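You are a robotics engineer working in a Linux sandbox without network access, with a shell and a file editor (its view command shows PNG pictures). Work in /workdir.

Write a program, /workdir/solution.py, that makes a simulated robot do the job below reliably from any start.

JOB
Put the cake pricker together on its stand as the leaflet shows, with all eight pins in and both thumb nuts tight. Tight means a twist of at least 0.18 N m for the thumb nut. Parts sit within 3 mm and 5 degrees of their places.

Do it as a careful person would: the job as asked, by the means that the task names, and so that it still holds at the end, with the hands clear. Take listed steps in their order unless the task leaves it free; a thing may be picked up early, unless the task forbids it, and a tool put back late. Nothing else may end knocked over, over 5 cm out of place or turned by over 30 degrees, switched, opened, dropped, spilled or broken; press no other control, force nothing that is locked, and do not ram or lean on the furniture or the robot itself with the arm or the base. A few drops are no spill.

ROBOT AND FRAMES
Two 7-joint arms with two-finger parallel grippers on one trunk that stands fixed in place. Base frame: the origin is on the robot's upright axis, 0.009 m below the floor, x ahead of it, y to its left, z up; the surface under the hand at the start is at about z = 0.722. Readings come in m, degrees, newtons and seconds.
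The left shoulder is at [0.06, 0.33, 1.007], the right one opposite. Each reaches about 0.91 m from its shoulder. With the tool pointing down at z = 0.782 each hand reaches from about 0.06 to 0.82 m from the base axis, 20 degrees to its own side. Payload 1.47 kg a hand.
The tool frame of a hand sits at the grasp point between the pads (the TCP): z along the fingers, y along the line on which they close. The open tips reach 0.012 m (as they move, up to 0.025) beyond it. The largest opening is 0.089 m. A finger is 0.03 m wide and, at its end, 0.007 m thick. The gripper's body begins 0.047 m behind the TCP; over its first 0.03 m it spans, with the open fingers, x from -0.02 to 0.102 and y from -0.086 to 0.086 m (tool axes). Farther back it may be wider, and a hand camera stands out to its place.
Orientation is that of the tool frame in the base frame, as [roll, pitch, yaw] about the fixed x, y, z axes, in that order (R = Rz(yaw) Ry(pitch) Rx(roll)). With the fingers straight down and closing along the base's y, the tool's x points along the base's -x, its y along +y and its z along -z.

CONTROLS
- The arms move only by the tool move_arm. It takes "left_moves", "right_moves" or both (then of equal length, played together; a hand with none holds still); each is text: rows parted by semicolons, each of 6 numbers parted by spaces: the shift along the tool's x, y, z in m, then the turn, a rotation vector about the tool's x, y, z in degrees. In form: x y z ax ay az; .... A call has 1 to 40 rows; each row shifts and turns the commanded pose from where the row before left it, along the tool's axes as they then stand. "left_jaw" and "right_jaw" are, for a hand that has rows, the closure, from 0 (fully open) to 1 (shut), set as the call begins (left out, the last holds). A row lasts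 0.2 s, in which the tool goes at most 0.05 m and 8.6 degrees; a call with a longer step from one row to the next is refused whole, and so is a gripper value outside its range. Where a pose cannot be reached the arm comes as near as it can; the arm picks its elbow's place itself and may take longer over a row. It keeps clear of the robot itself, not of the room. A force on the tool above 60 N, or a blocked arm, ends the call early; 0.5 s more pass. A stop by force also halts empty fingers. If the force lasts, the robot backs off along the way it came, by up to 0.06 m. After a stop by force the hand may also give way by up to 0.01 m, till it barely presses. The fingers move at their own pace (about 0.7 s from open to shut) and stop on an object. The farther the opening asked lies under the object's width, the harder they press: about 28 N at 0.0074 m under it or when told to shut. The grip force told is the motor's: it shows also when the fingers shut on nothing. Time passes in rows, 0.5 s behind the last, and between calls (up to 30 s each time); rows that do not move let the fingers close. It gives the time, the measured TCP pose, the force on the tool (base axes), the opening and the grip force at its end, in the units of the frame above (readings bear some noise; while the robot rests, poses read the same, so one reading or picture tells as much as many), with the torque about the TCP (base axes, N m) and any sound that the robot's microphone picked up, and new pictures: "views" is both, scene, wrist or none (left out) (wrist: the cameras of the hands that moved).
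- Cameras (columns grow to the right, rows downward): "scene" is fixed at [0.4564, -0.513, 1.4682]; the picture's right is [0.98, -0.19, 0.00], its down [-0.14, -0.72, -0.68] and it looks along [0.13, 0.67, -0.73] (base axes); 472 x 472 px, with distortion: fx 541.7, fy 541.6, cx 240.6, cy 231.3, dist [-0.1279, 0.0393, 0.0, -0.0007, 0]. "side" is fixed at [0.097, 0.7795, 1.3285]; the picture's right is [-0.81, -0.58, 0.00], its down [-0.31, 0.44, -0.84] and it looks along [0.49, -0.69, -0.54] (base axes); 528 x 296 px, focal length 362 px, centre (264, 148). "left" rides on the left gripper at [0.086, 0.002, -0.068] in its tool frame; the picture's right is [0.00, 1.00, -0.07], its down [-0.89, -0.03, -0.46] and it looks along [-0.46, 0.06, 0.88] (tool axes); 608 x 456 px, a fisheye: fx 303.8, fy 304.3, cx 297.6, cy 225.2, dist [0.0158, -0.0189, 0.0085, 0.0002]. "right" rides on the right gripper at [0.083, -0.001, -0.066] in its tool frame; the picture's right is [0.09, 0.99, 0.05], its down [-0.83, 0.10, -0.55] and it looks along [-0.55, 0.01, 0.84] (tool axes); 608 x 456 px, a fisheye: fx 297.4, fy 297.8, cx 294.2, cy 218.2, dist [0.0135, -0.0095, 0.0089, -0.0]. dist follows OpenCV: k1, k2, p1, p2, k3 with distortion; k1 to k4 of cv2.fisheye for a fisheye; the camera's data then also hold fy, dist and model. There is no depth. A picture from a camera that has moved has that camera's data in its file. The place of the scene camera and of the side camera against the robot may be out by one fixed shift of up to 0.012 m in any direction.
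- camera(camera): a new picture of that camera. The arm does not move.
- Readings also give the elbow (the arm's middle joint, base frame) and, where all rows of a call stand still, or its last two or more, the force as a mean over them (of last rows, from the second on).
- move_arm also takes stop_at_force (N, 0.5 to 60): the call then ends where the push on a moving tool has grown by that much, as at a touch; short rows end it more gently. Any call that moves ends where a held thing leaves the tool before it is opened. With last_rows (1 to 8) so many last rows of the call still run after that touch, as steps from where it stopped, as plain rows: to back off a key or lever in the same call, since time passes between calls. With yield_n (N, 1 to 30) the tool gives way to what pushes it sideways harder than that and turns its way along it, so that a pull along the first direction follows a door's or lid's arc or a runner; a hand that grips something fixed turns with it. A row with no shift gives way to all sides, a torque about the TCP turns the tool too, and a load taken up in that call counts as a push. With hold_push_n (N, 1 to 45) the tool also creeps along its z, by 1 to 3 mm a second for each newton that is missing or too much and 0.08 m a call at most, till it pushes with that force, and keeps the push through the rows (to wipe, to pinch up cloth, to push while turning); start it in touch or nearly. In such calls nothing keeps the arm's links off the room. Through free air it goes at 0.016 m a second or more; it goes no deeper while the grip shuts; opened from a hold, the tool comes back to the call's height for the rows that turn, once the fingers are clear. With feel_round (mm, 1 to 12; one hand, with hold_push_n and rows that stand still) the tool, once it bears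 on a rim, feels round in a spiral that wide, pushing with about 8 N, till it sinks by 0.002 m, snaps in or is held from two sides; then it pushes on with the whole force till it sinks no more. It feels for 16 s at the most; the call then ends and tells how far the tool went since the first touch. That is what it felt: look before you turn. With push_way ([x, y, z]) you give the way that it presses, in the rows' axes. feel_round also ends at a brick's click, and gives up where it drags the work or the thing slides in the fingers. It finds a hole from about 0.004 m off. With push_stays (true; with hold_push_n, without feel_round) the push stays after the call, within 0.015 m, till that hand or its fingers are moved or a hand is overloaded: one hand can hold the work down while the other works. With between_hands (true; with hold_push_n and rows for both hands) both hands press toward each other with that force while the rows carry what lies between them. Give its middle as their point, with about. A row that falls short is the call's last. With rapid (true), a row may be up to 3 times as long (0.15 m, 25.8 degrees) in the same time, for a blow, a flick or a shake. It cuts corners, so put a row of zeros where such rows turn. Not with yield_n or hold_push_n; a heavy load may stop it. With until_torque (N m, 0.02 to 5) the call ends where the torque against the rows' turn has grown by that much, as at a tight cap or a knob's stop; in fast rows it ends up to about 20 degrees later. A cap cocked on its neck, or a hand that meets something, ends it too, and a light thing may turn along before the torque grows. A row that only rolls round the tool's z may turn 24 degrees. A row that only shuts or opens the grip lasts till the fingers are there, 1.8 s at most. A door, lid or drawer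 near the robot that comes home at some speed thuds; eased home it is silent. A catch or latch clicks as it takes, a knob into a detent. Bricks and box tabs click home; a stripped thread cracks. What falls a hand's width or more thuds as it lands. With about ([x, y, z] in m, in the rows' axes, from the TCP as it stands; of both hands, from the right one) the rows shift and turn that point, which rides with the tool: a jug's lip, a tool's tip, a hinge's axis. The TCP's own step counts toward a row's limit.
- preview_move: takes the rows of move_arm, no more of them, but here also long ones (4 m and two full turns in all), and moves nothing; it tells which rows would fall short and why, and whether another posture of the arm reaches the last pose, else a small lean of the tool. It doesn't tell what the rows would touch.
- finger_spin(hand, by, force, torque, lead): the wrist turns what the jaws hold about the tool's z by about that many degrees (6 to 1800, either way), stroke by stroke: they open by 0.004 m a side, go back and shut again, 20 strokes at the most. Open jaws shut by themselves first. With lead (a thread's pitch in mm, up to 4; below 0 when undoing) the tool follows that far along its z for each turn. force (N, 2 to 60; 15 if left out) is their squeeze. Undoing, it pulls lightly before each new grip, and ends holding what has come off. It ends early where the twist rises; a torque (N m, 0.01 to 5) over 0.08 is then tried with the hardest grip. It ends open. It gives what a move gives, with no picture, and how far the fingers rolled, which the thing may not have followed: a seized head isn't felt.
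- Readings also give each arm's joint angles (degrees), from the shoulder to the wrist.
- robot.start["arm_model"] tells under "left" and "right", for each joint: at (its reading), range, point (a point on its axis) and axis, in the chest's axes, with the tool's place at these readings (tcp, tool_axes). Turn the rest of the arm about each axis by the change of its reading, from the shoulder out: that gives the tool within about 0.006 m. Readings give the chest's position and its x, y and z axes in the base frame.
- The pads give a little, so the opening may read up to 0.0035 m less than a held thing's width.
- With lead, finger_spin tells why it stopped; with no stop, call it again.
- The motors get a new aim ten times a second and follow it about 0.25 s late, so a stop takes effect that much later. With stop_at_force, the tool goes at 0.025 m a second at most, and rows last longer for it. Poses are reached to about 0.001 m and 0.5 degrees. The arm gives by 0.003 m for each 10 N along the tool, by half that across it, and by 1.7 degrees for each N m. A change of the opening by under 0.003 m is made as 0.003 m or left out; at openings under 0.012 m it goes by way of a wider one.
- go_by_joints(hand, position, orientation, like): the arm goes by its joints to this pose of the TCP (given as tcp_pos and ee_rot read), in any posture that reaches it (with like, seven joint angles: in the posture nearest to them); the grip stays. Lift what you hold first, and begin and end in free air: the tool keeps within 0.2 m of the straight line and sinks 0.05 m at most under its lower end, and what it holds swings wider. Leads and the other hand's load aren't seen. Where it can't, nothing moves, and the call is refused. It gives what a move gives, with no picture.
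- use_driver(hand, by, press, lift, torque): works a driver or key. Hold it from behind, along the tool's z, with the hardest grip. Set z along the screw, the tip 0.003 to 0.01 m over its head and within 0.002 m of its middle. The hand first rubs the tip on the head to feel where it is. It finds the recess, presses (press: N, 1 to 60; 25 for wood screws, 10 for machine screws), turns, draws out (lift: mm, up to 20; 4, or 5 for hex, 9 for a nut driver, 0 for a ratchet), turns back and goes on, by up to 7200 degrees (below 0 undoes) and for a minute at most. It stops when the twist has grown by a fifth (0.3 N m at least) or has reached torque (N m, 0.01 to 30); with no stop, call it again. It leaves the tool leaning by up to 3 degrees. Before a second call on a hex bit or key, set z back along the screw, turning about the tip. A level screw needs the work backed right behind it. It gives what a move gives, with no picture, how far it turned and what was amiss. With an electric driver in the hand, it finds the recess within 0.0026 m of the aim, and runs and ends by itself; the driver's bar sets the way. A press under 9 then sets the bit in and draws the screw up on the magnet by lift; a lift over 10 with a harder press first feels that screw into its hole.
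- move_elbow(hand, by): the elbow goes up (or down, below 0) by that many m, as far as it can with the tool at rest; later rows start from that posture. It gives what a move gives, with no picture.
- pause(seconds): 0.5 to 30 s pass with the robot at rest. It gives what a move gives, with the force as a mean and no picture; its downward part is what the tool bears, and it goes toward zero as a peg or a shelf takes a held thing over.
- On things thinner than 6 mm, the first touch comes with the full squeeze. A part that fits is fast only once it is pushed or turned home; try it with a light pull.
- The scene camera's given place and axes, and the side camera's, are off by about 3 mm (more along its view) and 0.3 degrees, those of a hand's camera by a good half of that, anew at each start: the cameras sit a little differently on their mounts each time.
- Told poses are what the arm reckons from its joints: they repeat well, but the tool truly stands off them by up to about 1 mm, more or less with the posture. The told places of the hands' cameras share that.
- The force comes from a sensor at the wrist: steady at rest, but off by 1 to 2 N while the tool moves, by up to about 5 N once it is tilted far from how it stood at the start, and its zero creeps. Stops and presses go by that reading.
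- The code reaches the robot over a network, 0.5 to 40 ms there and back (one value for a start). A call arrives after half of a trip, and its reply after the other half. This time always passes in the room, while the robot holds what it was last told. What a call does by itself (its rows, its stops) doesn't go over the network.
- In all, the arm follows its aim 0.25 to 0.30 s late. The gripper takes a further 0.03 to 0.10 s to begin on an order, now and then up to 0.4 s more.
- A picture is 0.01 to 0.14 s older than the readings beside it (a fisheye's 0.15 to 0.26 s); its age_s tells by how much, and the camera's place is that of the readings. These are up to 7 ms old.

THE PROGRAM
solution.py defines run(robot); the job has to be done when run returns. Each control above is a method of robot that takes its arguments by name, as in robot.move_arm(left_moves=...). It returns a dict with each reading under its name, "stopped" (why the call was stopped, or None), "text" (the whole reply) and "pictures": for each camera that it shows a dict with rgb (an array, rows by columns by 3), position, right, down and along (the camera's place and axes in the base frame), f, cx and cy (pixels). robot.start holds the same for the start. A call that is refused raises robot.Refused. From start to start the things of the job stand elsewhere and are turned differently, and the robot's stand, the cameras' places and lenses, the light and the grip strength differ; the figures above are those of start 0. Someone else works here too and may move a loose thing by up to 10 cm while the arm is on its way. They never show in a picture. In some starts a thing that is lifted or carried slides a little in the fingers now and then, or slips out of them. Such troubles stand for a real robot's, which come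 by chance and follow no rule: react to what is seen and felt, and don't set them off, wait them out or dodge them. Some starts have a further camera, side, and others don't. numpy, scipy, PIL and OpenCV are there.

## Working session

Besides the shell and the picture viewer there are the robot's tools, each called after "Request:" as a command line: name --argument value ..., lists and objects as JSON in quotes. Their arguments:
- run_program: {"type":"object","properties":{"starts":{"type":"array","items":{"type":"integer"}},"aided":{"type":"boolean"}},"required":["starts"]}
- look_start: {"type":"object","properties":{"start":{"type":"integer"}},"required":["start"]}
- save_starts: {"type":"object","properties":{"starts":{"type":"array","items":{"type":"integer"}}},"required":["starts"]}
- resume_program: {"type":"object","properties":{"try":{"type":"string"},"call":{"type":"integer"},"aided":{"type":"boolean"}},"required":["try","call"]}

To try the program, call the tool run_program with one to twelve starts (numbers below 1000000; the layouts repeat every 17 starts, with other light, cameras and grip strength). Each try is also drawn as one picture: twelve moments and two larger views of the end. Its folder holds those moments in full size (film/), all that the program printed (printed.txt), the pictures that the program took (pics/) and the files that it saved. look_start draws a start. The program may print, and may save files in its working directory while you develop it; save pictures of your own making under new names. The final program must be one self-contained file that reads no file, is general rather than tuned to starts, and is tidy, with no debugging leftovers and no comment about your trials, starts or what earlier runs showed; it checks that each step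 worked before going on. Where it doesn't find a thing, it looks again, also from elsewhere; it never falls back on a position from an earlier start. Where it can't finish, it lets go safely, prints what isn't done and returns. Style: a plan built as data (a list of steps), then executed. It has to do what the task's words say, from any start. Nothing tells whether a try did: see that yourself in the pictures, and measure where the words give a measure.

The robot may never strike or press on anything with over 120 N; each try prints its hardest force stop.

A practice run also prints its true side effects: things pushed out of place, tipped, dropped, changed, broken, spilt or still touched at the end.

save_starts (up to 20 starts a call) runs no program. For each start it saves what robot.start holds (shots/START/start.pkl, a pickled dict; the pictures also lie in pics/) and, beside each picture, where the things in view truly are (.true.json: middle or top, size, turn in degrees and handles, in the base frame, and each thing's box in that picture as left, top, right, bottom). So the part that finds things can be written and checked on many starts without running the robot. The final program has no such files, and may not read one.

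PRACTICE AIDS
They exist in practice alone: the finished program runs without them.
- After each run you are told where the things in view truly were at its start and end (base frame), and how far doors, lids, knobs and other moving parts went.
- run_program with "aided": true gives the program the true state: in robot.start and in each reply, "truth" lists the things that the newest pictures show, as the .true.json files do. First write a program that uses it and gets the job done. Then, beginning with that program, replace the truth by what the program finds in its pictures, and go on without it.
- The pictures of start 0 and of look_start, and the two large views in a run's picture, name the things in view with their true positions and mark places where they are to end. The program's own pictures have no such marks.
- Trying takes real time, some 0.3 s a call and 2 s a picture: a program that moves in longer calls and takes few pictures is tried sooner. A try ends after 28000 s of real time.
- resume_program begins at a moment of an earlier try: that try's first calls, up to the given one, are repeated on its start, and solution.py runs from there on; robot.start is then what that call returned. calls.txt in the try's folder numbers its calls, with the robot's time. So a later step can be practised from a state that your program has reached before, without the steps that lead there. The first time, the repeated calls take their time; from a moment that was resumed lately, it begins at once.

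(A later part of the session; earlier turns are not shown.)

```bash
cd /workdir && cat src/20_view.py
```

```text
# ---------------------------------------------------------------- pictures

def tip_reach(width):
    """How far the finger tips stand beyond the TCP at this opening."""
    return np.interp(width / MM, (0, 11, 27, 40, 55, 70, 80, 89),
                     (25.0, 25.4, 25.3, 24.3, 22.3, 18.9, 15.8, 12.5)) * MM


def sample(image, px):
    """Values of an image at fractional pixels (an array whose last axis is column, row)."""
    if image.ndim == 3:
        return np.stack([sample(image[..., i], px) for i in range(image.shape[2])], -1)
    return ndimage.map_coordinates(image, [px[..., 1], px[..., 0]], order=1, mode="nearest")


def disc(diameter):
    side = int(diameter) | 1
    return cv2.getStructuringElement(cv2.MORPH_ELLIPSE, (side, side))


class View:
    """One fisheye picture of a hand camera, with the hand's pose and opening at that moment."""

    def __init__(self, picture, tool, width):
        self.rgb = np.asarray(picture["rgb"], np.float32)
        self.picture, self.tool, self.width = picture, tool, width
        self.place = np.array(picture["position"], float)
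        left, _, right = np.linalg.svd(np.array([picture[k] for k in ("right", "down", "along")], float).T)
        self.axes = left @ right
        self.focal = np.array([picture["f"], picture.get("fy", picture["f"])], float)
        self.centre = np.array([picture["cx"], picture["cy"]], float)
        self.lens = np.append(np.array(picture["dist"], float)[3::-1], 1.0)

    def corrected(self, mount, gains):
        """The same view with the camera's mount error and colour cast taken out."""
        view = View(self.picture, self.tool, self.width)
        view.place = view.place + self.tool.axes @ mount
        view.rgb = np.minimum(view.rgb * gains, 255 * gains.min())
        return view

    def project(self, points):
        q = (np.asarray(points, float) - self.place) @ self.axes
        across = norm(q[..., :2]) + 1e-12
        angle = np.arctan2(across, q[..., 2])
        spread = angle * np.polyval(self.lens, np.minimum(angle, 1.4) ** 2) / across
        return q[..., :2] * spread[..., None] * self.focal + self.centre

    def rays(self, px):
        m = (np.asarray(px, float) - self.centre) / self.focal
        angle = bent = norm(m) + 1e-12
        for _ in range(6):
            angle = bent / np.polyval(self.lens, angle ** 2)
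        local = np.concatenate([m * (np.sin(angle) / bent)[..., None], np.cos(angle)[..., None]], -1)
        return local @ self.axes.T

    def on_plane(self, px, point, normal=UP):
        rays = self.rays(px)
        return self.place + rays * (((point - self.place) @ normal) / (rays @ normal))[..., None]

    def pixel_size(self, point):
        return norm(point - self.place) / self.focal[0]

    def outline(self, corners):
        """Indices of the corners of a convex solid that make up its silhouette."""
        q = (corners - self.place) @ self.axes
        flat = (q[:, :2] / np.maximum(q[:, 2:], 0.1 * norm(q)[:, None]) * 1000).astype(np.float32)
        return cv2.convexHull(flat, returnPoints=False).ravel()

    def paint(self, mask, corners, value):
        ring = corners[self.outline(corners)]
        dense = np.linspace(ring, np.roll(ring, -1, 0), 6, endpoint=False, axis=1).reshape(-1, 3)
        cv2.fillPoly(mask, [np.round(self.project(dense)).astype(np.int32)], value)

    @cached_property
    def free(self):
        """Mask of the pixels that show the room, not the gripper or the lens's dark rim."""
        mask = np.zeros(self.rgb.shape[:2], np.uint8)
        cv2.circle(mask, tuple(int(c) for c in self.centre), int(self.focal[0] * 0.99), 1, -1)
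        mask[[0, 1, -2, -1]] = 0
        mask[:, [0, 1, -2, -1]] = 0
        gap, tip = self.width / 2 / MM - 0.8, tip_reach(self.width) / MM
        for side in (-1, 1):
            for outer, back, front in ((8.5, 14, 0.5), (15, 45, 11), (65, 60, 33)):
                part = box((-15, 16), (side * gap, side * (gap + outer)), (tip - back, tip - front))
                self.paint(mask, self.tool.at(part), 0)
        self.paint(mask, self.tool.at(box((-20, 24), (-70, 70), (-70, -42))), 0)
        return mask

    def hide(self, corners):
        """Leave out what lies behind a solid, such as a part in the hand."""
        self.paint(self.free, corners, 0)

    def is_free(self, px, screens=()):
        mask = self.free.copy() if screens else self.free
        for corners in screens:
            self.paint(mask, corners, 0)
        return sample(mask, np.round(np.atleast_2d(px))) > 0

    def sees(self, points):
        return self.is_free(self.project(points))

    @cached_property
    def smooth(self):
        return cv2.GaussianBlur(self.rgb, (0, 0), 0.7)

    @cached_property
    def grey(self):
        return self.smooth.mean(2)

    # The colour maps are positive where a pixel has that colour.
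    @cached_property
    def red(self):
        r, g, b = cv2.split(self.smooth)
        return np.minimum(r - 2 * g + b, 1.5 * (r - b)) / (np.minimum(r + g + b, 220) + 30) - 0.19

    @cached_property
    def teal(self):
        r, g, b = cv2.split(self.smooth)
        return np.minimum(g - r, 1.5 * (b - r)) / (np.minimum(g + r, 140) + 20) - 0.17

    @cached_property
    def dark(self):
        value = 1.5 * self.smooth.max(2) - 0.5 * self.smooth.min(2)
        level = np.median(self.grey[self.free > 0])
        around = cv2.morphologyEx(self.smooth.max(2), cv2.MORPH_CLOSE, np.ones((111, 111), np.uint8))
        return 0.4 * np.log((0.21 * (level + around) + 20) / (value + 20))

    def blobs(self, colour, least=12, level=0.0):
        """Centre pixels of the patches of one colour, and the angles that their radii subtend."""
        mask = ((getattr(self, colour) > level) & (self.free > 0)).astype(np.uint8)
        mask = cv2.morphologyEx(mask, cv2.MORPH_OPEN, disc(3))
        _, _, stats, centres = cv2.connectedComponentsWithStats(mask)
        keep = stats[1:, cv2.CC_STAT_AREA] >= least
        px, area = centres[1:][keep], stats[1:, cv2.CC_STAT_AREA][keep]
        area = area * np.sinc(norm((px - self.centre) / self.focal) / np.pi)
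        return px, np.sqrt(area / np.pi) / self.focal[0]

    def spots(self, diameter):
        """Centre pixels of small round dark spots of about this diameter, and the colour round them."""
        ground = cv2.morphologyEx(self.grey, cv2.MORPH_CLOSE, disc(2 * diameter + 4))
        depth = (ground - self.grey) / (ground + 10) * self.free
        peak = cv2.dilate(depth, disc(diameter + 4))
        weight = np.clip((depth / (peak + 1e-6) - 0.3) / 0.3, 0, 1) * (peak > 0.2) * (depth > 0.08)
        labels, count = ndimage.label(weight > 0)
        index = np.arange(1, count + 1)
        area = ndimage.sum(weight, labels, index) / (np.pi / 4 * (diameter ** 2 + 4))
        index = index[(area > 0.2) & (area < 4)]
        if not len(index):
            return np.zeros((0, 2)), np.zeros((0, 3))
        px = np.array(ndimage.center_of_mass(weight, labels, index))[:, ::-1]
        ring = px[:, None] + np.array([toward(a)[:2] for a in range(0, 360, 30)]) * (diameter + 1.5)
        darkest = np.percentile(sample(self.grey, ring), 20, axis=1)
        keep = sample(self.grey, px) < 0.85 * darkest
        return px[keep], np.median(sample(self.smooth, ring), axis=1)[keep]

    def sharpen_edges(self, px, normals, span=3.0):
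        """Move edge pixels along their normals to where the colour is halfway between both sides."""
        steps = np.arange(-span, span + 0.01, 0.25)
        profile = sample(self.rgb, px[:, None] + normals[:, None] * steps[:, None])
        inner, outer = profile[:, :3].mean(1), profile[:, -3:].mean(1)
        contrast = norm(inner - outer)
        share = np.einsum("nsc,nc->ns", profile - outer[:, None], inner - outer) / (contrast[:, None] ** 2 + 1)
        shift = np.clip(2 * share - 0.5, 0, 1).sum(1) * 0.25 - span - 0.125
        return px + normals * np.where(contrast > 12, shift, 0)[:, None], contrast

    def find_edges(self, colour, px, normals, reach):
        """The pixel along each outward normal, within reach, at which the colour ends most clearly."""
        steps = np.arange(-reach - 2, reach + 2.01, 0.5)
        level = sample(getattr(self, colour), px[:, None] + normals[:, None] * steps[:, None])
        ends = (level[:, :-8] > -0.08) * np.where(level[:, 8:] < 0.04, 1.0, 0.5 * (colour == "dark"))
        fall = (level[:, 2:-6] - level[:, 6:-2]) * ends * (1 - 0.4 * np.abs(steps[4:-4]) / reach)
        edges = px + normals * steps[4:-4][fall.argmax(1)][:, None]
        found = (fall.max(1) > 0.04) & self.is_free(edges + 2 * normals)
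        return self.sharpen_edges(edges, normals)[0], found


# ---------------------------------------------------------------- fitting parts to pictures

Sighting = namedtuple("Sighting", "view points px normals")


def freedom(xy=0.05, z=0.0, tilt=0.0, yaw=0.0, wide=0.0, tall=0.0):
    """How far a fit may move a pose: metres, degrees and shares of its size; zero holds it."""
    return np.array([xy, xy, z, tilt, tilt, yaw, wide, tall])


def nudged(pose, by):
    rotation = Rotation.from_rotvec(by[3:6], degrees=True).as_matrix()
    return Pose(pose.place + by[:3], rotation @ pose.axes, pose.size + by[[6, 6, 7]])


def misfit(pose, sightings):
    return np.concatenate([((s.view.project(pose.at(s.points)) - s.px) * s.normals).sum(1) for s in sightings])


def adjust(guess, sightings, free, slack=1.0, begin=None):
    """Robust least squares of a pose; slack is the misfit (pixels) from which a sighting counts less."""
    ways = np.diag(free)[free > 0]
    x = np.zeros(len(ways)) if begin is None else begin
    for step in range(7):
        error = misfit(nudged(guess, x @ ways), sightings)
        slope = np.array([misfit(nudged(guess, x @ ways + 1e-4 * w), sightings) - error for w in ways]) / 1e-4
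        weight = 2 / (1 + (error / (slack * max(1, 4 - step))) ** 2) ** 2 / max(1.0, slack) ** 2
        x = x - np.linalg.solve((slope * weight) @ slope.T + np.eye(len(x)), (slope * weight) @ error + x)
    return nudged(guess, x @ ways), x


def silhouette(view, shape, pose):
    """Points of a shape that lie on its outline in a view, with their pixels and outward normals."""
    parts = []
    for solid in shape.solids:
        ring = solid[view.outline(pose.at(solid))]
        ring = np.vstack([ring, ring[:1]])
        length = np.append(0, np.cumsum(norm(np.diff(view.project(pose.at(ring)), axis=0))))
        count = int(np.clip(length[-1] / 3, 24, 120))
        along = (np.arange(count) + 0.5) * length[-1] / count
        points, ahead = (np.stack([np.interp(along + d, length, c) for c in ring.T], -1) for d in (0, 0.05))
        px = view.project(pose.at(points))
        normals = unit((view.project(pose.at(ahead)) - px)[:, ::-1] * (1, -1))
        outward = np.sign(((px - px.mean(0)) * normals).sum())
        parts.append((points, px, normals * outward))
    points, px, normals = (np.vstack(p) for p in zip(*parts))
    shown = view.is_free(px, [pose.at(screen) for screen in shape.screens]) & view.is_free(px + 2 * normals)
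    return points[shown], px[shown], normals[shown]


def fit_outline(shape, guess, views, free, doubt=6 * MM):
    """Fit a shape's outline to the views; gives the pose and the share of the outline that agrees."""
    pose, x, agreed = guess, None, 0.0
    for share in (1, 1, 0.5, 0.25, 0.1):
        sightings, shown, finest = [], 0, np.inf
        for view in views:
            points, px, normals = silhouette(view, shape, pose)
            if len(points):
                finest = min(finest, view.pixel_size(pose.place))
                reach = max(3.0, (share * doubt + 2 * shape.roughness) / view.pixel_size(pose.place))
                edges, found = view.find_edges(shape.colour, px, normals, reach)
                found &= view.is_free(edges, [pose.at(screen) for screen in shape.screens])
                sightings.append(Sighting(view, points[found], edges[found], normals[found]))
                shown += len(points)
        if sum(len(s.px) for s in sightings) < 8:
            return guess, 0.0
        rough = shape.roughness / finest
        pose, x = adjust(guess, sightings, free, max(1.2, 0.4 * share * doubt / finest) + 2 * rough, x)
        agreed = (np.abs(misfit(pose, sightings)) < 1.5 + rough).sum() / shown
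    return pose, agreed


def point_sighting(view, points, px):
    normals = np.tile(np.eye(2), (len(px), 1))
    return Sighting(view, np.repeat(points, 2, 0), np.repeat(px, 2, 0), normals)


def pair_up(expected, seen, limit):
    """Indices of the expected and the seen points that are each other's nearest within a limit."""
    if not len(seen) or not len(expected):
        return np.zeros(0, int), np.zeros(0, int)
    distance = norm(expected[:, None] - seen[None])
    nearest = distance.argmin(1)
    mutual = distance.argmin(0)[nearest] == np.arange(len(expected))
    index = np.flatnonzero((distance.min(1) < limit) & mutual)
    return index, nearest[index]


def finger_edges(width):
    """Points on the edges that the open fingers show to their camera, with the edges' directions."""
    points, ways = [], []
    for side in (-1, 1):
        y = width / 2 / MM - 0.3
        for start, end, count in (((-13.4, y, -18.3), (-13.4, y, 4.7), 10), ((-8.4, y, 9.7), (11.6, y, 9.7), 8),
                                  ((16.6, y + 3, 8.8), (16.6, y + 5, 8.8), 4),
                                  ((16.6, y + 6.95, 5.8), (16.6, y + 6.95, -1.2), 5)):
            line = np.linspace(start, end, count) * (1, side, 1) * MM
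            points.append(line)
            ways.append(np.tile(side * unit(line[-1] - line[0]), (count, 1)))
    return np.vstack(points), np.vstack(ways)


def mount_error(views):
    """How far a hand camera truly sits from its told place (tool axes), judged by the open fingers."""
    grid = box(*[np.arange(-8, 8.1, 0.8)] * 3)
    score, lines = 0, []
    for view in views:
        points, ways = finger_edges(view.width)
        px = view.project(view.tool.at(points))
        normals = unit((view.project(view.tool.at(points + 0.1 * MM * ways)) - px)[:, ::-1] * (1, -1))
        trial = view.project(view.tool.at(points - grid[:, None]))
        level = np.log(view.smooth.max(2) + 15)
        rise = sample(level, trial + 1.5 * normals) - sample(level, trial - 1.5 * normals)
        score = score + np.clip(rise, -0.3, 0.9).mean(1)
        lines.append((view, points, normals))
    rough, errors = grid[score.argmax()], []
    for view, points, normals in lines:
        guess = Pose(view.tool.at(-rough), view.tool.axes)
        edges, contrast = view.sharpen_edges(view.project(guess.at(points)), normals, 4.0)
        clear = contrast > 40
        seen = Sighting(view, points[clear], edges[clear], normals[clear])
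        errors.append(-view.tool.local(adjust(guess, [seen], freedom(0.003, 0.003))[0].place))
    return np.median(errors, axis=0)


def colour_gains(views):
    """Gains that make the commonest colour of the views, the table's, grey."""
    pixels = np.vstack([view.smooth[view.free > 0][::7] for view in views])
    pixels = pixels[(pixels.min(1) > 30) & (pixels.max(1) < 250)]
    tint = pixels / pixels.mean(1, keepdims=True)
    common = np.median(tint, axis=0)
    for radius in (0.12, 0.08, 0.06):
        near = norm(tint - common) < radius
        common = tint[near].mean(0) if near.any() else common
    return (1 / common).astype(np.float32)
```

```bash
cd /workdir && cat src/30_find.py src/40_hand.py
```

```text
# ---------------------------------------------------------------- finding the parts

def crossings(views, colour, least, most):
    """Points at which like patches of two or more views meet; least and most bound their radius."""
    marks = [(i, view.place, view.rays(px), spread) for i, view in enumerate(views)
             for px, spread in zip(*view.blobs(colour))]
    if len(marks) < 2:
        return []
    source, origin, ray, spread = (np.array(column) for column in zip(*marks))
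    options = []
    for a, b in itertools.combinations(range(len(marks)), 2):
        cosine, base = ray[a] @ ray[b], origin[b] - origin[a]
        if source[a] == source[b] or cosine > 0.985:
            continue
        point = origin[a] + ray[a] * (base @ ray[a] - cosine * (base @ ray[b])) / (1 - cosine ** 2)
        depth = ((point - origin) * ray).sum(1)
        miss = norm(origin + ray * depth[:, None] - point)
        agree = (miss < 1.5 * MM + 0.007 * depth) & (spread * depth > least) & (spread * depth < most)
        if agree[a] and agree[b]:
            options.append((miss[agree].mean() / (3 * MM) - agree.sum(), np.flatnonzero(agree)))
    points, used = [], set()
    for _, group in sorted(options, key=lambda option: option[0]):
        if used.isdisjoint(group):
            used.update(group)
            across = np.eye(3) - ray[group, :, None] * ray[group, None, :]
            points.append(np.linalg.solve(across.sum(0), np.einsum("nij,nj->i", across, origin[group])))
    return points


def match_pattern(points, pattern, stretch, limit):
    """The level pose of a flat pattern that covers most of the points, and how many it covers."""
    best, best_score = None, 0
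    if len(points) < 4:
        return best, 0
    seen, model = points[:, 0] + 1j * points[:, 1], pattern[:, 0] + 1j * pattern[:, 1]
    for a, b in itertools.combinations(range(len(model)), 2):
        if abs(model[b] - model[a]) < np.abs(model).mean():
            continue
        factor = (seen[None] - seen[:, None]) / (model[b] - model[a])
        first, second = np.nonzero(np.abs(np.abs(factor) - 1) < stretch)
        if not len(first):
            continue
        factor = factor[first, second]
        middle = seen[first] - factor * model[a]
        miss = np.abs((middle[:, None] + factor[:, None] * model)[..., None] - seen).min(2) / limit
        score = np.where(miss < 1, 1 - miss / len(model), 0).sum(1)
        k = score.argmax()
        if score[k] > best_score:
            place = (middle[k].real, middle[k].imag, points[:, 2].mean())
            best, best_score = Pose(place, turn(UP, np.degrees(np.angle(factor[k]))), [abs(factor[k])] * 3), score[k]
    return best, int(np.ceil(best_score))


def find_stand(views, height, size, free):
    """The empty stand, with its origin midway between the tops of its two cheeks."""
    best, best_share = None, 0.55
    for view in views:
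        px, spread = view.blobs("teal", 60)
        places = view.on_plane(px, UP * (height - 0.43 * STAND_TOP * size[2]))
        radii = spread * norm(places - view.place)
        for a, b in itertools.combinations(places[(radii > 10 * MM) & (radii < 37 * MM)], 2):
            middle = (a + b) / 2 * FLAT + UP * height
            known = best is not None and best_share > 0.75 and norm(best.place - middle) < 0.02
            if 0.135 < norm(a - b) < 0.2 and not known:
                guess = Pose(middle, turn(UP, bearing(a - b) % 180), size)
                pose, share = fit_outline(STAND, guess, views, free, 0.015)
                if share > best_share:
                    best, best_share = pose, share
    return best


def find_cover(views, height, size, free):
    """The cover, with its origin in the middle of its upper face."""
    best, best_share = None, 0.55
    for view in views:
        mask = cv2.morphologyEx(((view.teal > 0) & (view.free > 0)).astype(np.uint8), cv2.MORPH_OPEN, disc(3))
        contours = cv2.findContours(mask, cv2.RETR_EXTERNAL, cv2.CHAIN_APPROX_NONE)[0]
        patches = [view.on_plane(c[:, 0], UP * height)[:, :2] / MM for c in contours if cv2.contourArea(c) > 200]
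        for a, b in itertools.combinations_with_replacement(patches, 2):
            middle, sides, angle = cv2.minAreaRect(np.vstack([a, b]).astype(np.float32))
            if 120 < max(sides) / size[0] < 185 and 42 < min(sides) / size[0] < 75:
                guess = Pose((*np.multiply(middle, MM), height), turn(UP, angle + 90 * (sides[0] < sides[1])), size)
                pose, share = fit_outline(COVER, guess, views, free, 0.01)
                if share > best_share:
                    best, best_share = pose, share
    return best


def plate_marks(view, place):
    """Pixels of what may be open holes of the white plate near a place, and of pin heads."""
    holes, ground = view.spots(4.4 * MM / view.pixel_size(place))
    pale = ground[:, 2] > 0.78 * ground.max(1, initial=0)
    pale &= ground[:, 0] > 0.78 * ground.max(1, initial=0)
    return holes[pale], view.blobs("red")[0]


def plate_rim(view, pose):
    """The edges at which the plate's bright upper face ends against what lies below."""
    points, px, normals = silhouette(view, PLATE, pose)
    edges = view.sharpen_edges(px, normals)[0]
    edges, contrast = view.sharpen_edges(edges, normals, 2.5)
    brighter = sample(view.grey, edges - 2 * normals) > sample(view.grey, edges + 2 * normals)
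    clear = brighter & (contrast > 25) & (points[:, 2] == 0)
    return Sighting(view, points[clear], edges[clear], normals[clear])


def match_holes(view, marks, pose, limit):
    """Pair the plate's holes with the marks: for open and for filled ones, the numbers and a sighting."""
    for points, px in zip((PIN_HOLES, PIN_HOLES + UP * HEAD_HEIGHT / 2), marks):
        index, match = pair_up(view.project(pose.at(points)), px, limit / view.pixel_size(pose.place))
        yield set(index.tolist()), point_sighting(view, points[index], px[match])


def filled_holes(view, pose):
    return list(match_holes(view, plate_marks(view, pose.place), pose, 3 * MM))[1][0]


def fit_plate(guess, views, free, doubt=6 * MM):
    """Fit the plate by its holes, the heads of pins in them and its rim.

    Gives the pose, with its origin in the middle of the upper face, and the share of the holes that agree.
    """
    marks = [plate_marks(view, guess.place) for view in views]
    pose, x = guess, None
    for limit in (doubt, doubt, 2.5 * MM, 2.5 * MM):
        sightings, matched = [], set()
        for view, seen in zip(views, marks):
            for numbers, sighting in match_holes(view, seen, pose, limit):
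                sightings.append(sighting)
                matched |= numbers
            if limit < doubt and norm(view.place - pose.place) < 0.3:
                sightings.append(plate_rim(view, pose))
        if len(matched) < 4:
            return guess, 0.0
        pose, x = adjust(guess, sightings, free, 3.0 if x is None else 0.7, x)
    return pose, len(matched) / len(PIN_HOLES)


def find_plate(views, height, size, free):
    best, best_score = None, 0.9
    for view in views:
        holes, heads = plate_marks(view, view.place * FLAT + UP * (1.2 * height - 0.2 * view.place[2]))
        points = np.vstack([view.on_plane(holes, UP * height), view.on_plane(heads, UP * (height + HEAD_HEIGHT / 2))])
        points = points[np.argsort(norm(points - view.place))[:70]] * FLAT + UP * height
        found, count = match_pattern(points, np.vstack([PIN_HOLES, DOWEL_HOLES]) * size, 0.17, 3 * MM)
        if count >= 7:
            place = view.place + (found.place - view.place) / (found.size[0] if free[2] > 2 * MM else 1)
            pose, share = fit_plate(Pose(place, found.axes, size), views, free)
            if share + 0.01 * count > best_score:
                best, best_score = pose, share + 0.01 * count
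    return best


def find_shaft(views, head, headings, slopes):
    """The direction in which a thin line runs from a pin's head, and how plainly it shows."""
    ways = np.array([toward(a) * np.cos(np.radians(b)) + UP * np.sin(np.radians(b)) for a in headings for b in slopes])
    points = head + ways[:, None] * np.linspace(9, 47, 18)[:, None] * MM
    total, weight = 0, 1e-6
    for view in views:
        if view.sees(head)[0] and norm(view.place - head) < 0.5:
            px, size = view.project(points), view.pixel_size(head)
            across = unit((px[:, -1] - px[:, 0])[:, ::-1] * (1, -1))
            steps = np.array([-3.2, -1.2, 0, 1.2, 3.2]) * MM / size + (-1, 0, 0, 0, 1)
            level = np.log(sample(view.grey, px[:, :, None] + across[:, None, None] * steps[:, None]) + 20)
            left, right = level[..., 1:4] - level[..., :1], level[..., 1:4] - level[..., 4:]
            ridge = np.sqrt(np.clip(left * right, 0, 4 * np.minimum(left ** 2, right ** 2))).mean(2)
            ridge = np.minimum(ridge, 0.3) * view.is_free(px)
            total, weight = total + np.sort(ridge, axis=1)[:, :13].mean(1) / size ** 2, weight + 1 / size ** 2
    score = total / weight + np.zeros(len(ways))
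    return ways[score.argmax()], score.max()


def find_nuts(views, heights, size):
    """The thumb nuts on surfaces near these heights, best first, with origins in their upper faces."""
    found, tried = [], []
    for view, level, height in itertools.product(views, (0.0, 0.15, -0.1), heights):
        px, spread = view.blobs("dark", 60, level)
        places = view.on_plane(px, UP * (height + 10 * MM))
        ranges = norm(places - view.place)
        for place in places[(np.abs(spread * ranges / size[0] - 14 * MM) < 5 * MM) & (ranges < 0.6)]:
            if any(norm((place - other) * FLAT) < apart for other, apart in tried):
                continue
            guess = Pose(place + UP * 5 * MM, None, size)
            pose, _ = fit_outline(NUT, guess, views, freedom(0.01, 0.006), 6 * MM)
            shares = sorted(fit_outline(NUT, pose, [v], freedom(0.5 * MM), 2 * MM)[1] for v in views)
            tried.append((place, 2 * MM))
            new = all(norm(pose.place - nut.place) > 15 * MM for _, nut in found)
            if new and shares[-1] > 0.75 and shares[-2:][0] > 0.5 and abs(pose.place[2] - guess.place[2]) < 12 * MM:
                found.append((sum(shares), pose))
                tried.append((pose.place, 15 * MM))
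    return [nut for _, nut in sorted(found, key=lambda item: -item[0])]


# ---------------------------------------------------------------- the hands

FULL_OPENING = 0.089
FINGER_HALF = 0.015
CAMERA_AT = np.array([0.085, 0.0, -0.067])


def attitude(heading, lean=0.0):
    """Tool axes with the camera side toward the heading and the fingers leaning that way from plumb."""
    return Rotation.from_euler("ZY", (heading, -lean), degrees=True).as_matrix() @ np.diag([1.0, -1.0, -1.0])


def tool_heading(axes):
    return bearing(axes[:, 1]) + 90


def tool_for(point, axes, held_at):
    """The tool pose that brings a point given in tool axes to a point in the room."""
    return Pose(point - axes @ np.asarray(held_at, float), axes)


def pinch(point, heading, lean, width):
    """The tool pose for a grip of this width at a point, with the fingers' lowest edge level with it."""
    inset = np.clip(1.5 * MM / np.tan(np.radians(max(abs(lean), 1))), min(width / 4, 6 * MM), FINGER_HALF)
    side = 1 if lean >= 0 else -1
    corner = (-side * FINGER_HALF, 0, tip_reach(width))
    return tool_for(point - toward(heading) * side * inset, attitude(heading, lean), corner)


@cache
def gripper_hull(opening):
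    """Points on the outside of the fingers, their linkage, the camera and the wrist (tool axes)."""
    gap, tip = opening / 2 / MM, tip_reach(opening) / MM
    parts = [box((20, 60, 102), (-24, 0, 24), (-47, -95)), cylinder(46, range(-260, -79, 20))]
    for side in (-1, 1):
        for back, outer in ((0, 7), (8, 8), (16, 12), (26, 15), (38, 22), (50, 34), (72, 52)):
            half = 15 if back < 50 else 20
            parts.append(box(np.linspace(-half, half, 5), (side * gap, side * (gap + outer)), (tip - back,)))
    return np.vstack(parts)


def crowding(tool, opening, obstacles):
    """A cost that grows as the gripper at this pose comes near the obstacles."""
    gap = clearance(tool.at(gripper_hull(opening)), obstacles) / MM
    return max(0, 12 - gap) + 15 * max(0, 4 - gap)


class Hand:
    """One arm with its gripper and camera. Its aim is the pose last commanded."""

    def __init__(self, robot, side):
        self.robot, self.side = robot, side
        self.sign = 1 if side == "left" else -1
        self.reply = robot.start
        self.aim, self.taken_at = self.pose, None
        self.mount, self.gains = np.zeros(3), np.ones(3, np.float32)
        model = robot.start["arm_model"][side]
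        joints = np.array(model["point"])
        self.shoulder = joints[0] + robot.start["chest position"]
        self.span = norm(joints[3] - joints[0]) + norm(joints[4] - joints[3])
        wrist, along = model["tcp"] - joints[5], np.array(model["axis"][6])
        self.wrist_offset, self.tool_length = norm(np.cross(wrist, along)), abs(wrist @ along)

    def reading(self, name):
        return self.reply[f"{self.side}_{name}"]

    @property
    def pose(self):
        axes = Rotation.from_euler("xyz", self.reading("ee_rot"), degrees=True).as_matrix()
        return Pose(self.reading("tcp_pos"), axes)

    @property
    def width(self):
        return self.reading("width")

    @property
    def force(self):
        return np.array(self.reading("contact_force"))

    def outward(self, point):
        return bearing(point - self.shoulder)

    def wrist_turn(self, pose):
        return wrap(tool_heading(pose.axes) - self.outward(pose.place))

    def spare_reach(self, pose):
        """How much farther the arm could stretch with the tool at this pose; negative if out of reach."""
        flange = (pose.at((0, 0, -self.tool_length)) - self.shoulder) @ pose.axes
        return self.span - np.hypot(flange[2], norm(flange[:2]) - self.wrist_offset)

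    def within_reach(self, pose):
        """The pose, drawn toward the shoulder at its height if it is too far out."""
        for _ in range(5):
            pose = pose.shifted(toward(self.outward(pose.place)) * min(0, self.spare_reach(pose) - 0.5 * MM))
        return pose

    def strain(self, pose):
        """A cost that grows as a pose nears the end of the arm's reach or of the wrist's range."""
        spare = self.spare_reach(pose) / MM
        return (max(0, 15 - spare) + 200 * max(0, 2 - spare)
                + 0.02 * abs(self.wrist_turn(pose)) + 2 * max(0, abs(self.wrist_turn(pose)) - 135))

    def call(self, control, **arguments):
        self.reply = getattr(self.robot, control)(**arguments)
        return self.reply

    def view(self):
        """The picture in the last reply."""
        return View(self.reply["pictures"][self.side], self.pose, self.width).corrected(self.mount, self.gains)

    def path(self, goals, step):
        """Poses a row apart that lead through the goals, turning the wrist the way its range allows."""
        poses, here = [], self.aim
        wrist = self.sign * self.reading("joint angles")[6]
        wrist += wrap(self.wrist_turn(here) - wrist)
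        for goal in goals:
            swing = wrap(tool_heading(goal.axes) - tool_heading(here.axes))
            if abs(swing) > 20:
                swing = self.wrist_turn(goal) - wrist + self.outward(goal.place) - self.outward(here.place)
            wrist += swing - self.outward(goal.place) + self.outward(here.place)
            rest = turn_vector((turn(UP, swing) @ here.axes).T @ goal.axes)
            count = max(1, int(np.ceil(max(norm(goal.place - here.place) / step, (abs(swing) + norm(rest)) / 8))))
            for t in np.arange(1, count + 1) / count:
                axes = turn(UP, swing * t) @ here.axes @ turn(rest, norm(rest) * t)
                poses.append(self.within_reach(Pose(here.place + t * (goal.place - here.place), axes)))
            here = goal
        return poses

    def play(self, poses, opening=None, look=False, **options):
        """Run through the poses, one a row; tells whether a touch or the like ended it early."""
        for first in range(0, len(poses), 40):
            rows = []
            for pose in poses[first:first + 40]:
                row = np.append(self.aim.local(pose.place), turn_vector(self.aim.axes.T @ pose.axes))
                rows.append(" ".join(f"{value:.6f}" for value in row))
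                self.aim = pose
            arguments = {f"{self.side}_moves": "; ".join(rows), **options}
            if opening is not None:
                arguments[f"{self.side}_jaw"] = float(np.clip(1 - opening / FULL_OPENING, 0, 1))
            if look and first + 40 >= len(poses):
                arguments["views"] = "wrist"
            if self.call("move_arm", **arguments)["stopped"]:
                self.aim = self.pose
                return True
        return False

    def move(self, *goals, step=0.04, opening=None, look=False):
        """Move through free air and come to rest."""
        goals = goals or [self.aim]
        for _ in range(3):
            poses = self.path(goals, step)
            if self.play(poses + poses[-1:] * 2, opening, look):
                raise Setback(f"the {self.side} hand was stopped: {self.reply['stopped']}")
            if norm(self.pose.at(CAMERA_AT) - self.aim.at(CAMERA_AT)) < 2.5 * MM:
                return
            self.aim, goals = self.pose, goals[-1:]
            if norm(self.force) > 8:
                break
        raise Setback(f"the {self.side} hand did not reach its pose")

    def look(self, *goals, step=0.04, opening=None):
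        self.move(*goals, step=step, opening=opening, look=True)
        return self.view()

    def feel(self, goal, force, step=0.002):
        """Move gently toward a goal; tells whether something was touched on the way."""
        before = self.force
        return self.play(self.path([goal] * 3, step), stop_at_force=force) or norm(self.force - before) > force

    def set_opening(self, opening):
        self.play([self.aim] * 3, opening)

    def grip(self, width, name):
        self.set_opening(0)
        self.taken_at = self.aim
        if abs(self.width - width) > 1.5 * MM + 0.06 * width:
            raise Setback(f"the {self.side} hand did not get a proper hold of the {name}")

    @property
    def holds(self):
        return self.taken_at is not None and self.width > 1.5 * MM

    def release(self, rise=0.035):
        """Open the fingers a little and draw them up and away."""
        self.set_opening(self.width + 8 * MM)
        self.taken_at = None
        self.move(self.aim.raised(rise), step=0.015)

    def raise_elbow(self):
        try:
            self.call("move_elbow", hand=self.side, by=0.3)
        except self.robot.Refused:
            pass
```

```bash
cd /workdir && cat src/50_job.py
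```

```text
# ---------------------------------------------------------------- the workplace

# Rounds of looks over the table: for each hand, places of the TCP (x, y) and leans.
SWEEPS = ({"right": ((0.57, -0.32, 28), (0.64, -0.08, 32)), "left": ((0.58, 0.48, 28), (0.62, 0.22, 32))},
          {"left": ((0.70, 0.12, 38), (0.71, 0.42, 36)), "right": ((0.72, -0.32, 38), (0.72, -0.10, 40))},
          {"right": ((0.46, -0.02, 12), (0.45, -0.30, 12)), "left": ((0.45, 0.42, 12), (0.46, 0.14, 12))})

# The stand and the flat parts that are stacked on it, with the heights of their origins above its top.
Layer = namedtuple("Layer", "name shape level fit find")
STAND_LAYER = Layer("stand", STAND, 0.0, partial(fit_outline, STAND), find_stand)
PLATE_LAYER = Layer("pin plate", PLATE, PLATE_LEVEL, fit_plate, find_plate)
COVER_LAYER = Layer("cover", COVER, COVER_LEVEL, partial(fit_outline, COVER), find_cover)

ANY_WAY = freedom(0.01, 0.01, 5, 5)
ON_THE_LEVEL = freedom(0.01, 0.5 * MM, 0, 5)
IN_PLAIN_SIGHT = np.array([0.039, 0.0, 0.117])


class Workplace:
    """What is known of the table and the parts, and how the hands get about and look."""

    def __init__(self, robot):
        self.hands = {side: Hand(robot, side) for side in ("left", "right")}
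        self.table = np.mean([hand.pose.place[2] for hand in self.hands.values()]) - 0.3
        self.size = np.ones(3)
        self.stand, self.top, self.filled = None, STAND_LAYER, set()
        self.loose, self.pins, self.nuts, self.block = {}, [], [], []
        self.started = set()

    @property
    def tall(self):
        return self.size[2]

    def home(self, layer):
        """The pose of a layer on the stand."""
        return self.stand.raised(layer.level * self.tall)

    def obstacles(self):
        found = self.block + [(self.stand, corners) for corners in ASSEMBLY[:3 + (self.top is COVER_LAYER)]]
        if self.loose.get("cover"):
            found += [(self.loose["cover"], corners) for corners in (*COVER.solids, KNOB)]
        return found

    # ---- getting about

    def rest(self, hand):
        place = np.array([0.42, 0.5 * hand.sign, self.table + 0.28])
        if norm(hand.aim.place - place) > 0.1:
            hand.move(*self.route(hand, Pose(place, attitude(hand.outward(place)))))
            hand.raise_elbow()

    def take_turn(self, hand):
        """Send the other hand to its resting place."""
        for other in self.hands.values():
            if other is not hand:
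                self.rest(other)

    def way_up(self, pose):
        """Poses that lead from a pose to the travelling height: first straight up, then along the tool."""
        rise = self.table + 0.035 + 0.165 * self.tall - pose.place[2]
        first = min(rise, 0.04)
        back = pose.axes[:, 2] * FLAT / max(0.7, -pose.axes[2, 2])
        return [pose.raised(first), pose.raised(rise).shifted(-back * (rise - first))] if rise > MM else []

    def route(self, hand, goal):
        """Poses that lead to a goal over everything that stands on the table."""
        here = hand.aim
        if norm((goal.place - here.place) * FLAT) < 0.015 and norm(turn_vector(here.axes.T @ goal.axes)) < 12:
            return [goal]
        return self.way_up(here) + self.way_up(goal)[::-1] + [goal]

    def go_and_look(self, hand, goal, opening=None):
        self.take_turn(hand)
        return hand.look(*self.route(hand, goal), opening=opening)

    def nearest_hand(self, point):
        return min(self.hands.values(), key=lambda hand: norm(hand.shoulder - point))

    # ---- finding the parts

    def sweep(self, looks):
        views = []
        for side, places in looks.items():
            hand, own = self.hands[side], []
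            if self.stand is not None or views:
                self.take_turn(hand)
            for x, y, lean in places:
                place = np.array([x, y, self.table + 0.27])
                goal = Pose(place, attitude(hand.outward(place) / 2, lean))
                own.append(hand.look(*self.route(hand, goal), opening=FULL_OPENING))
            if not hand.mount.any():
                hand.mount, hand.gains = mount_error(own), colour_gains(own)
            views += [view.corrected(hand.mount, hand.gains) for view in own]
        return views

    def survey(self):
        """Look over the table, from further places as long as something is missing."""
        views = []
        for looks in SWEEPS:
            views += self.sweep(looks)
            heads = np.reshape(crossings(views, "red", 4.3 * MM, 8.5 * MM), (-1, 3))
            seen = self.track_stand(views) if self.stand is not None else self.measure_stand(views, heads)
            if seen and self.take_stock(views, heads):
                return
        if not seen:
            raise Setback(f"the {self.top.name} is not to be seen")

    def measure_stand(self, views, heads):
        """Find the stand for the first time, and from it the table's height and the parts' size."""
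        if not len(heads):
            return False
        level = np.abs(heads[:, None, 2] - heads[None, :, 2]) < 4 * MM
        height = np.median(heads[level[level.sum(1).argmax()], 2]) - HEAD_HEIGHT / 2
        unknown = freedom(0.02, 0.02, 0, 10, 0.1, 0.1)
        stand = find_stand(views, height, self.size, unknown)
        if stand is None:
            return False
        self.table = stand.place[2] - STAND_TOP * stand.size[2]
        hand = self.nearest_hand(stand.place)
        close = self.go_and_look(hand, tool_for(stand.place, attitude(hand.outward(stand.place), 15), IN_PLAIN_SIGHT))
        stand, share = fit_outline(STAND, stand, views + [close], unknown)
        if min(share, fit_outline(STAND, stand, [close], ON_THE_LEVEL)[1]) < 0.55:
            return False
        self.stand, self.size = stand, stand.size
        self.table = stand.place[2] - STAND_TOP * self.tall
        return True

    def take_stock(self, views, heads):
        """Note where the parts lie that are still to be put on; tells whether all were found."""
        self.loose = {layer.name: layer.find(views, self.table + 0.026 * self.tall, self.size, freedom(0.02, 0.01, 2, 10))
                      for layer in (PLATE_LAYER, COVER_LAYER) if layer.level > self.top.level}
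        standing = np.abs(heads[:, 2] - self.stand.place[2] - HEAD_HEIGHT / 2) < 9 * MM
        heads = heads[standing & (np.abs(self.stand.local(heads)[:, :2]) > (0.09, 0.03)).any(1)]
        self.pins = [Pose(head, None, self.size) for head in heads]
        block, count = match_pattern(heads, BLOCK_HOLES * self.size, 0.1, 5 * MM)
        if count >= 4 and not self.filled:
            spread = block.local(heads) / MM
            low, high = spread.min(0) - 15, spread.max(0) + 15
            self.block = [(block, box((low[0], high[0]), (low[1], high[1]), (-100, -4)))]
        nuts = find_nuts(views, [self.table + 4 * MM], self.size)
        self.nuts = nuts[:len(STUDS) - len(self.started)]
        return (None not in self.loose.values() and len(self.pins) + len(self.filled) >= len(PIN_HOLES)
                and len(self.nuts) + len(self.started) == len(STUDS))

    def track_stand(self, views):
        """Note where the stand is now, judged by the topmost part on it; tells whether that was seen."""
        guess = self.home(self.top)
        pose, share = self.top.fit(guess, views, ON_THE_LEVEL)
        if share < 0.55:
            pose = self.top.find(views, guess.place[2], self.size, ON_THE_LEVEL)
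        if pose is not None:
            self.stand = Pose(self.stand.place + pose.place - guess.place, turn(UP, pose.heading % 180), self.size)
        return pose is not None

    def watch(self, hand, lean=0, opening=None):
        """Take a close look at the stand, from higher up first if it is not where it was."""
        for rise in (0, 0.12, 0):
            point = self.home(self.top).place
            goal = tool_for(point, attitude(hand.outward(point), lean), IN_PLAIN_SIGHT)
            goal = goal.raised(rise + max(0, point[2] + 0.04 + 0.073 * self.tall - goal.place[2]))
            view = self.go_and_look(hand, goal, opening)
            if self.track_stand([view]) and not rise and norm(self.home(self.top).place - point) < 0.03:
                return view
        raise Setback(f"the {self.top.name} is not where it was")
```

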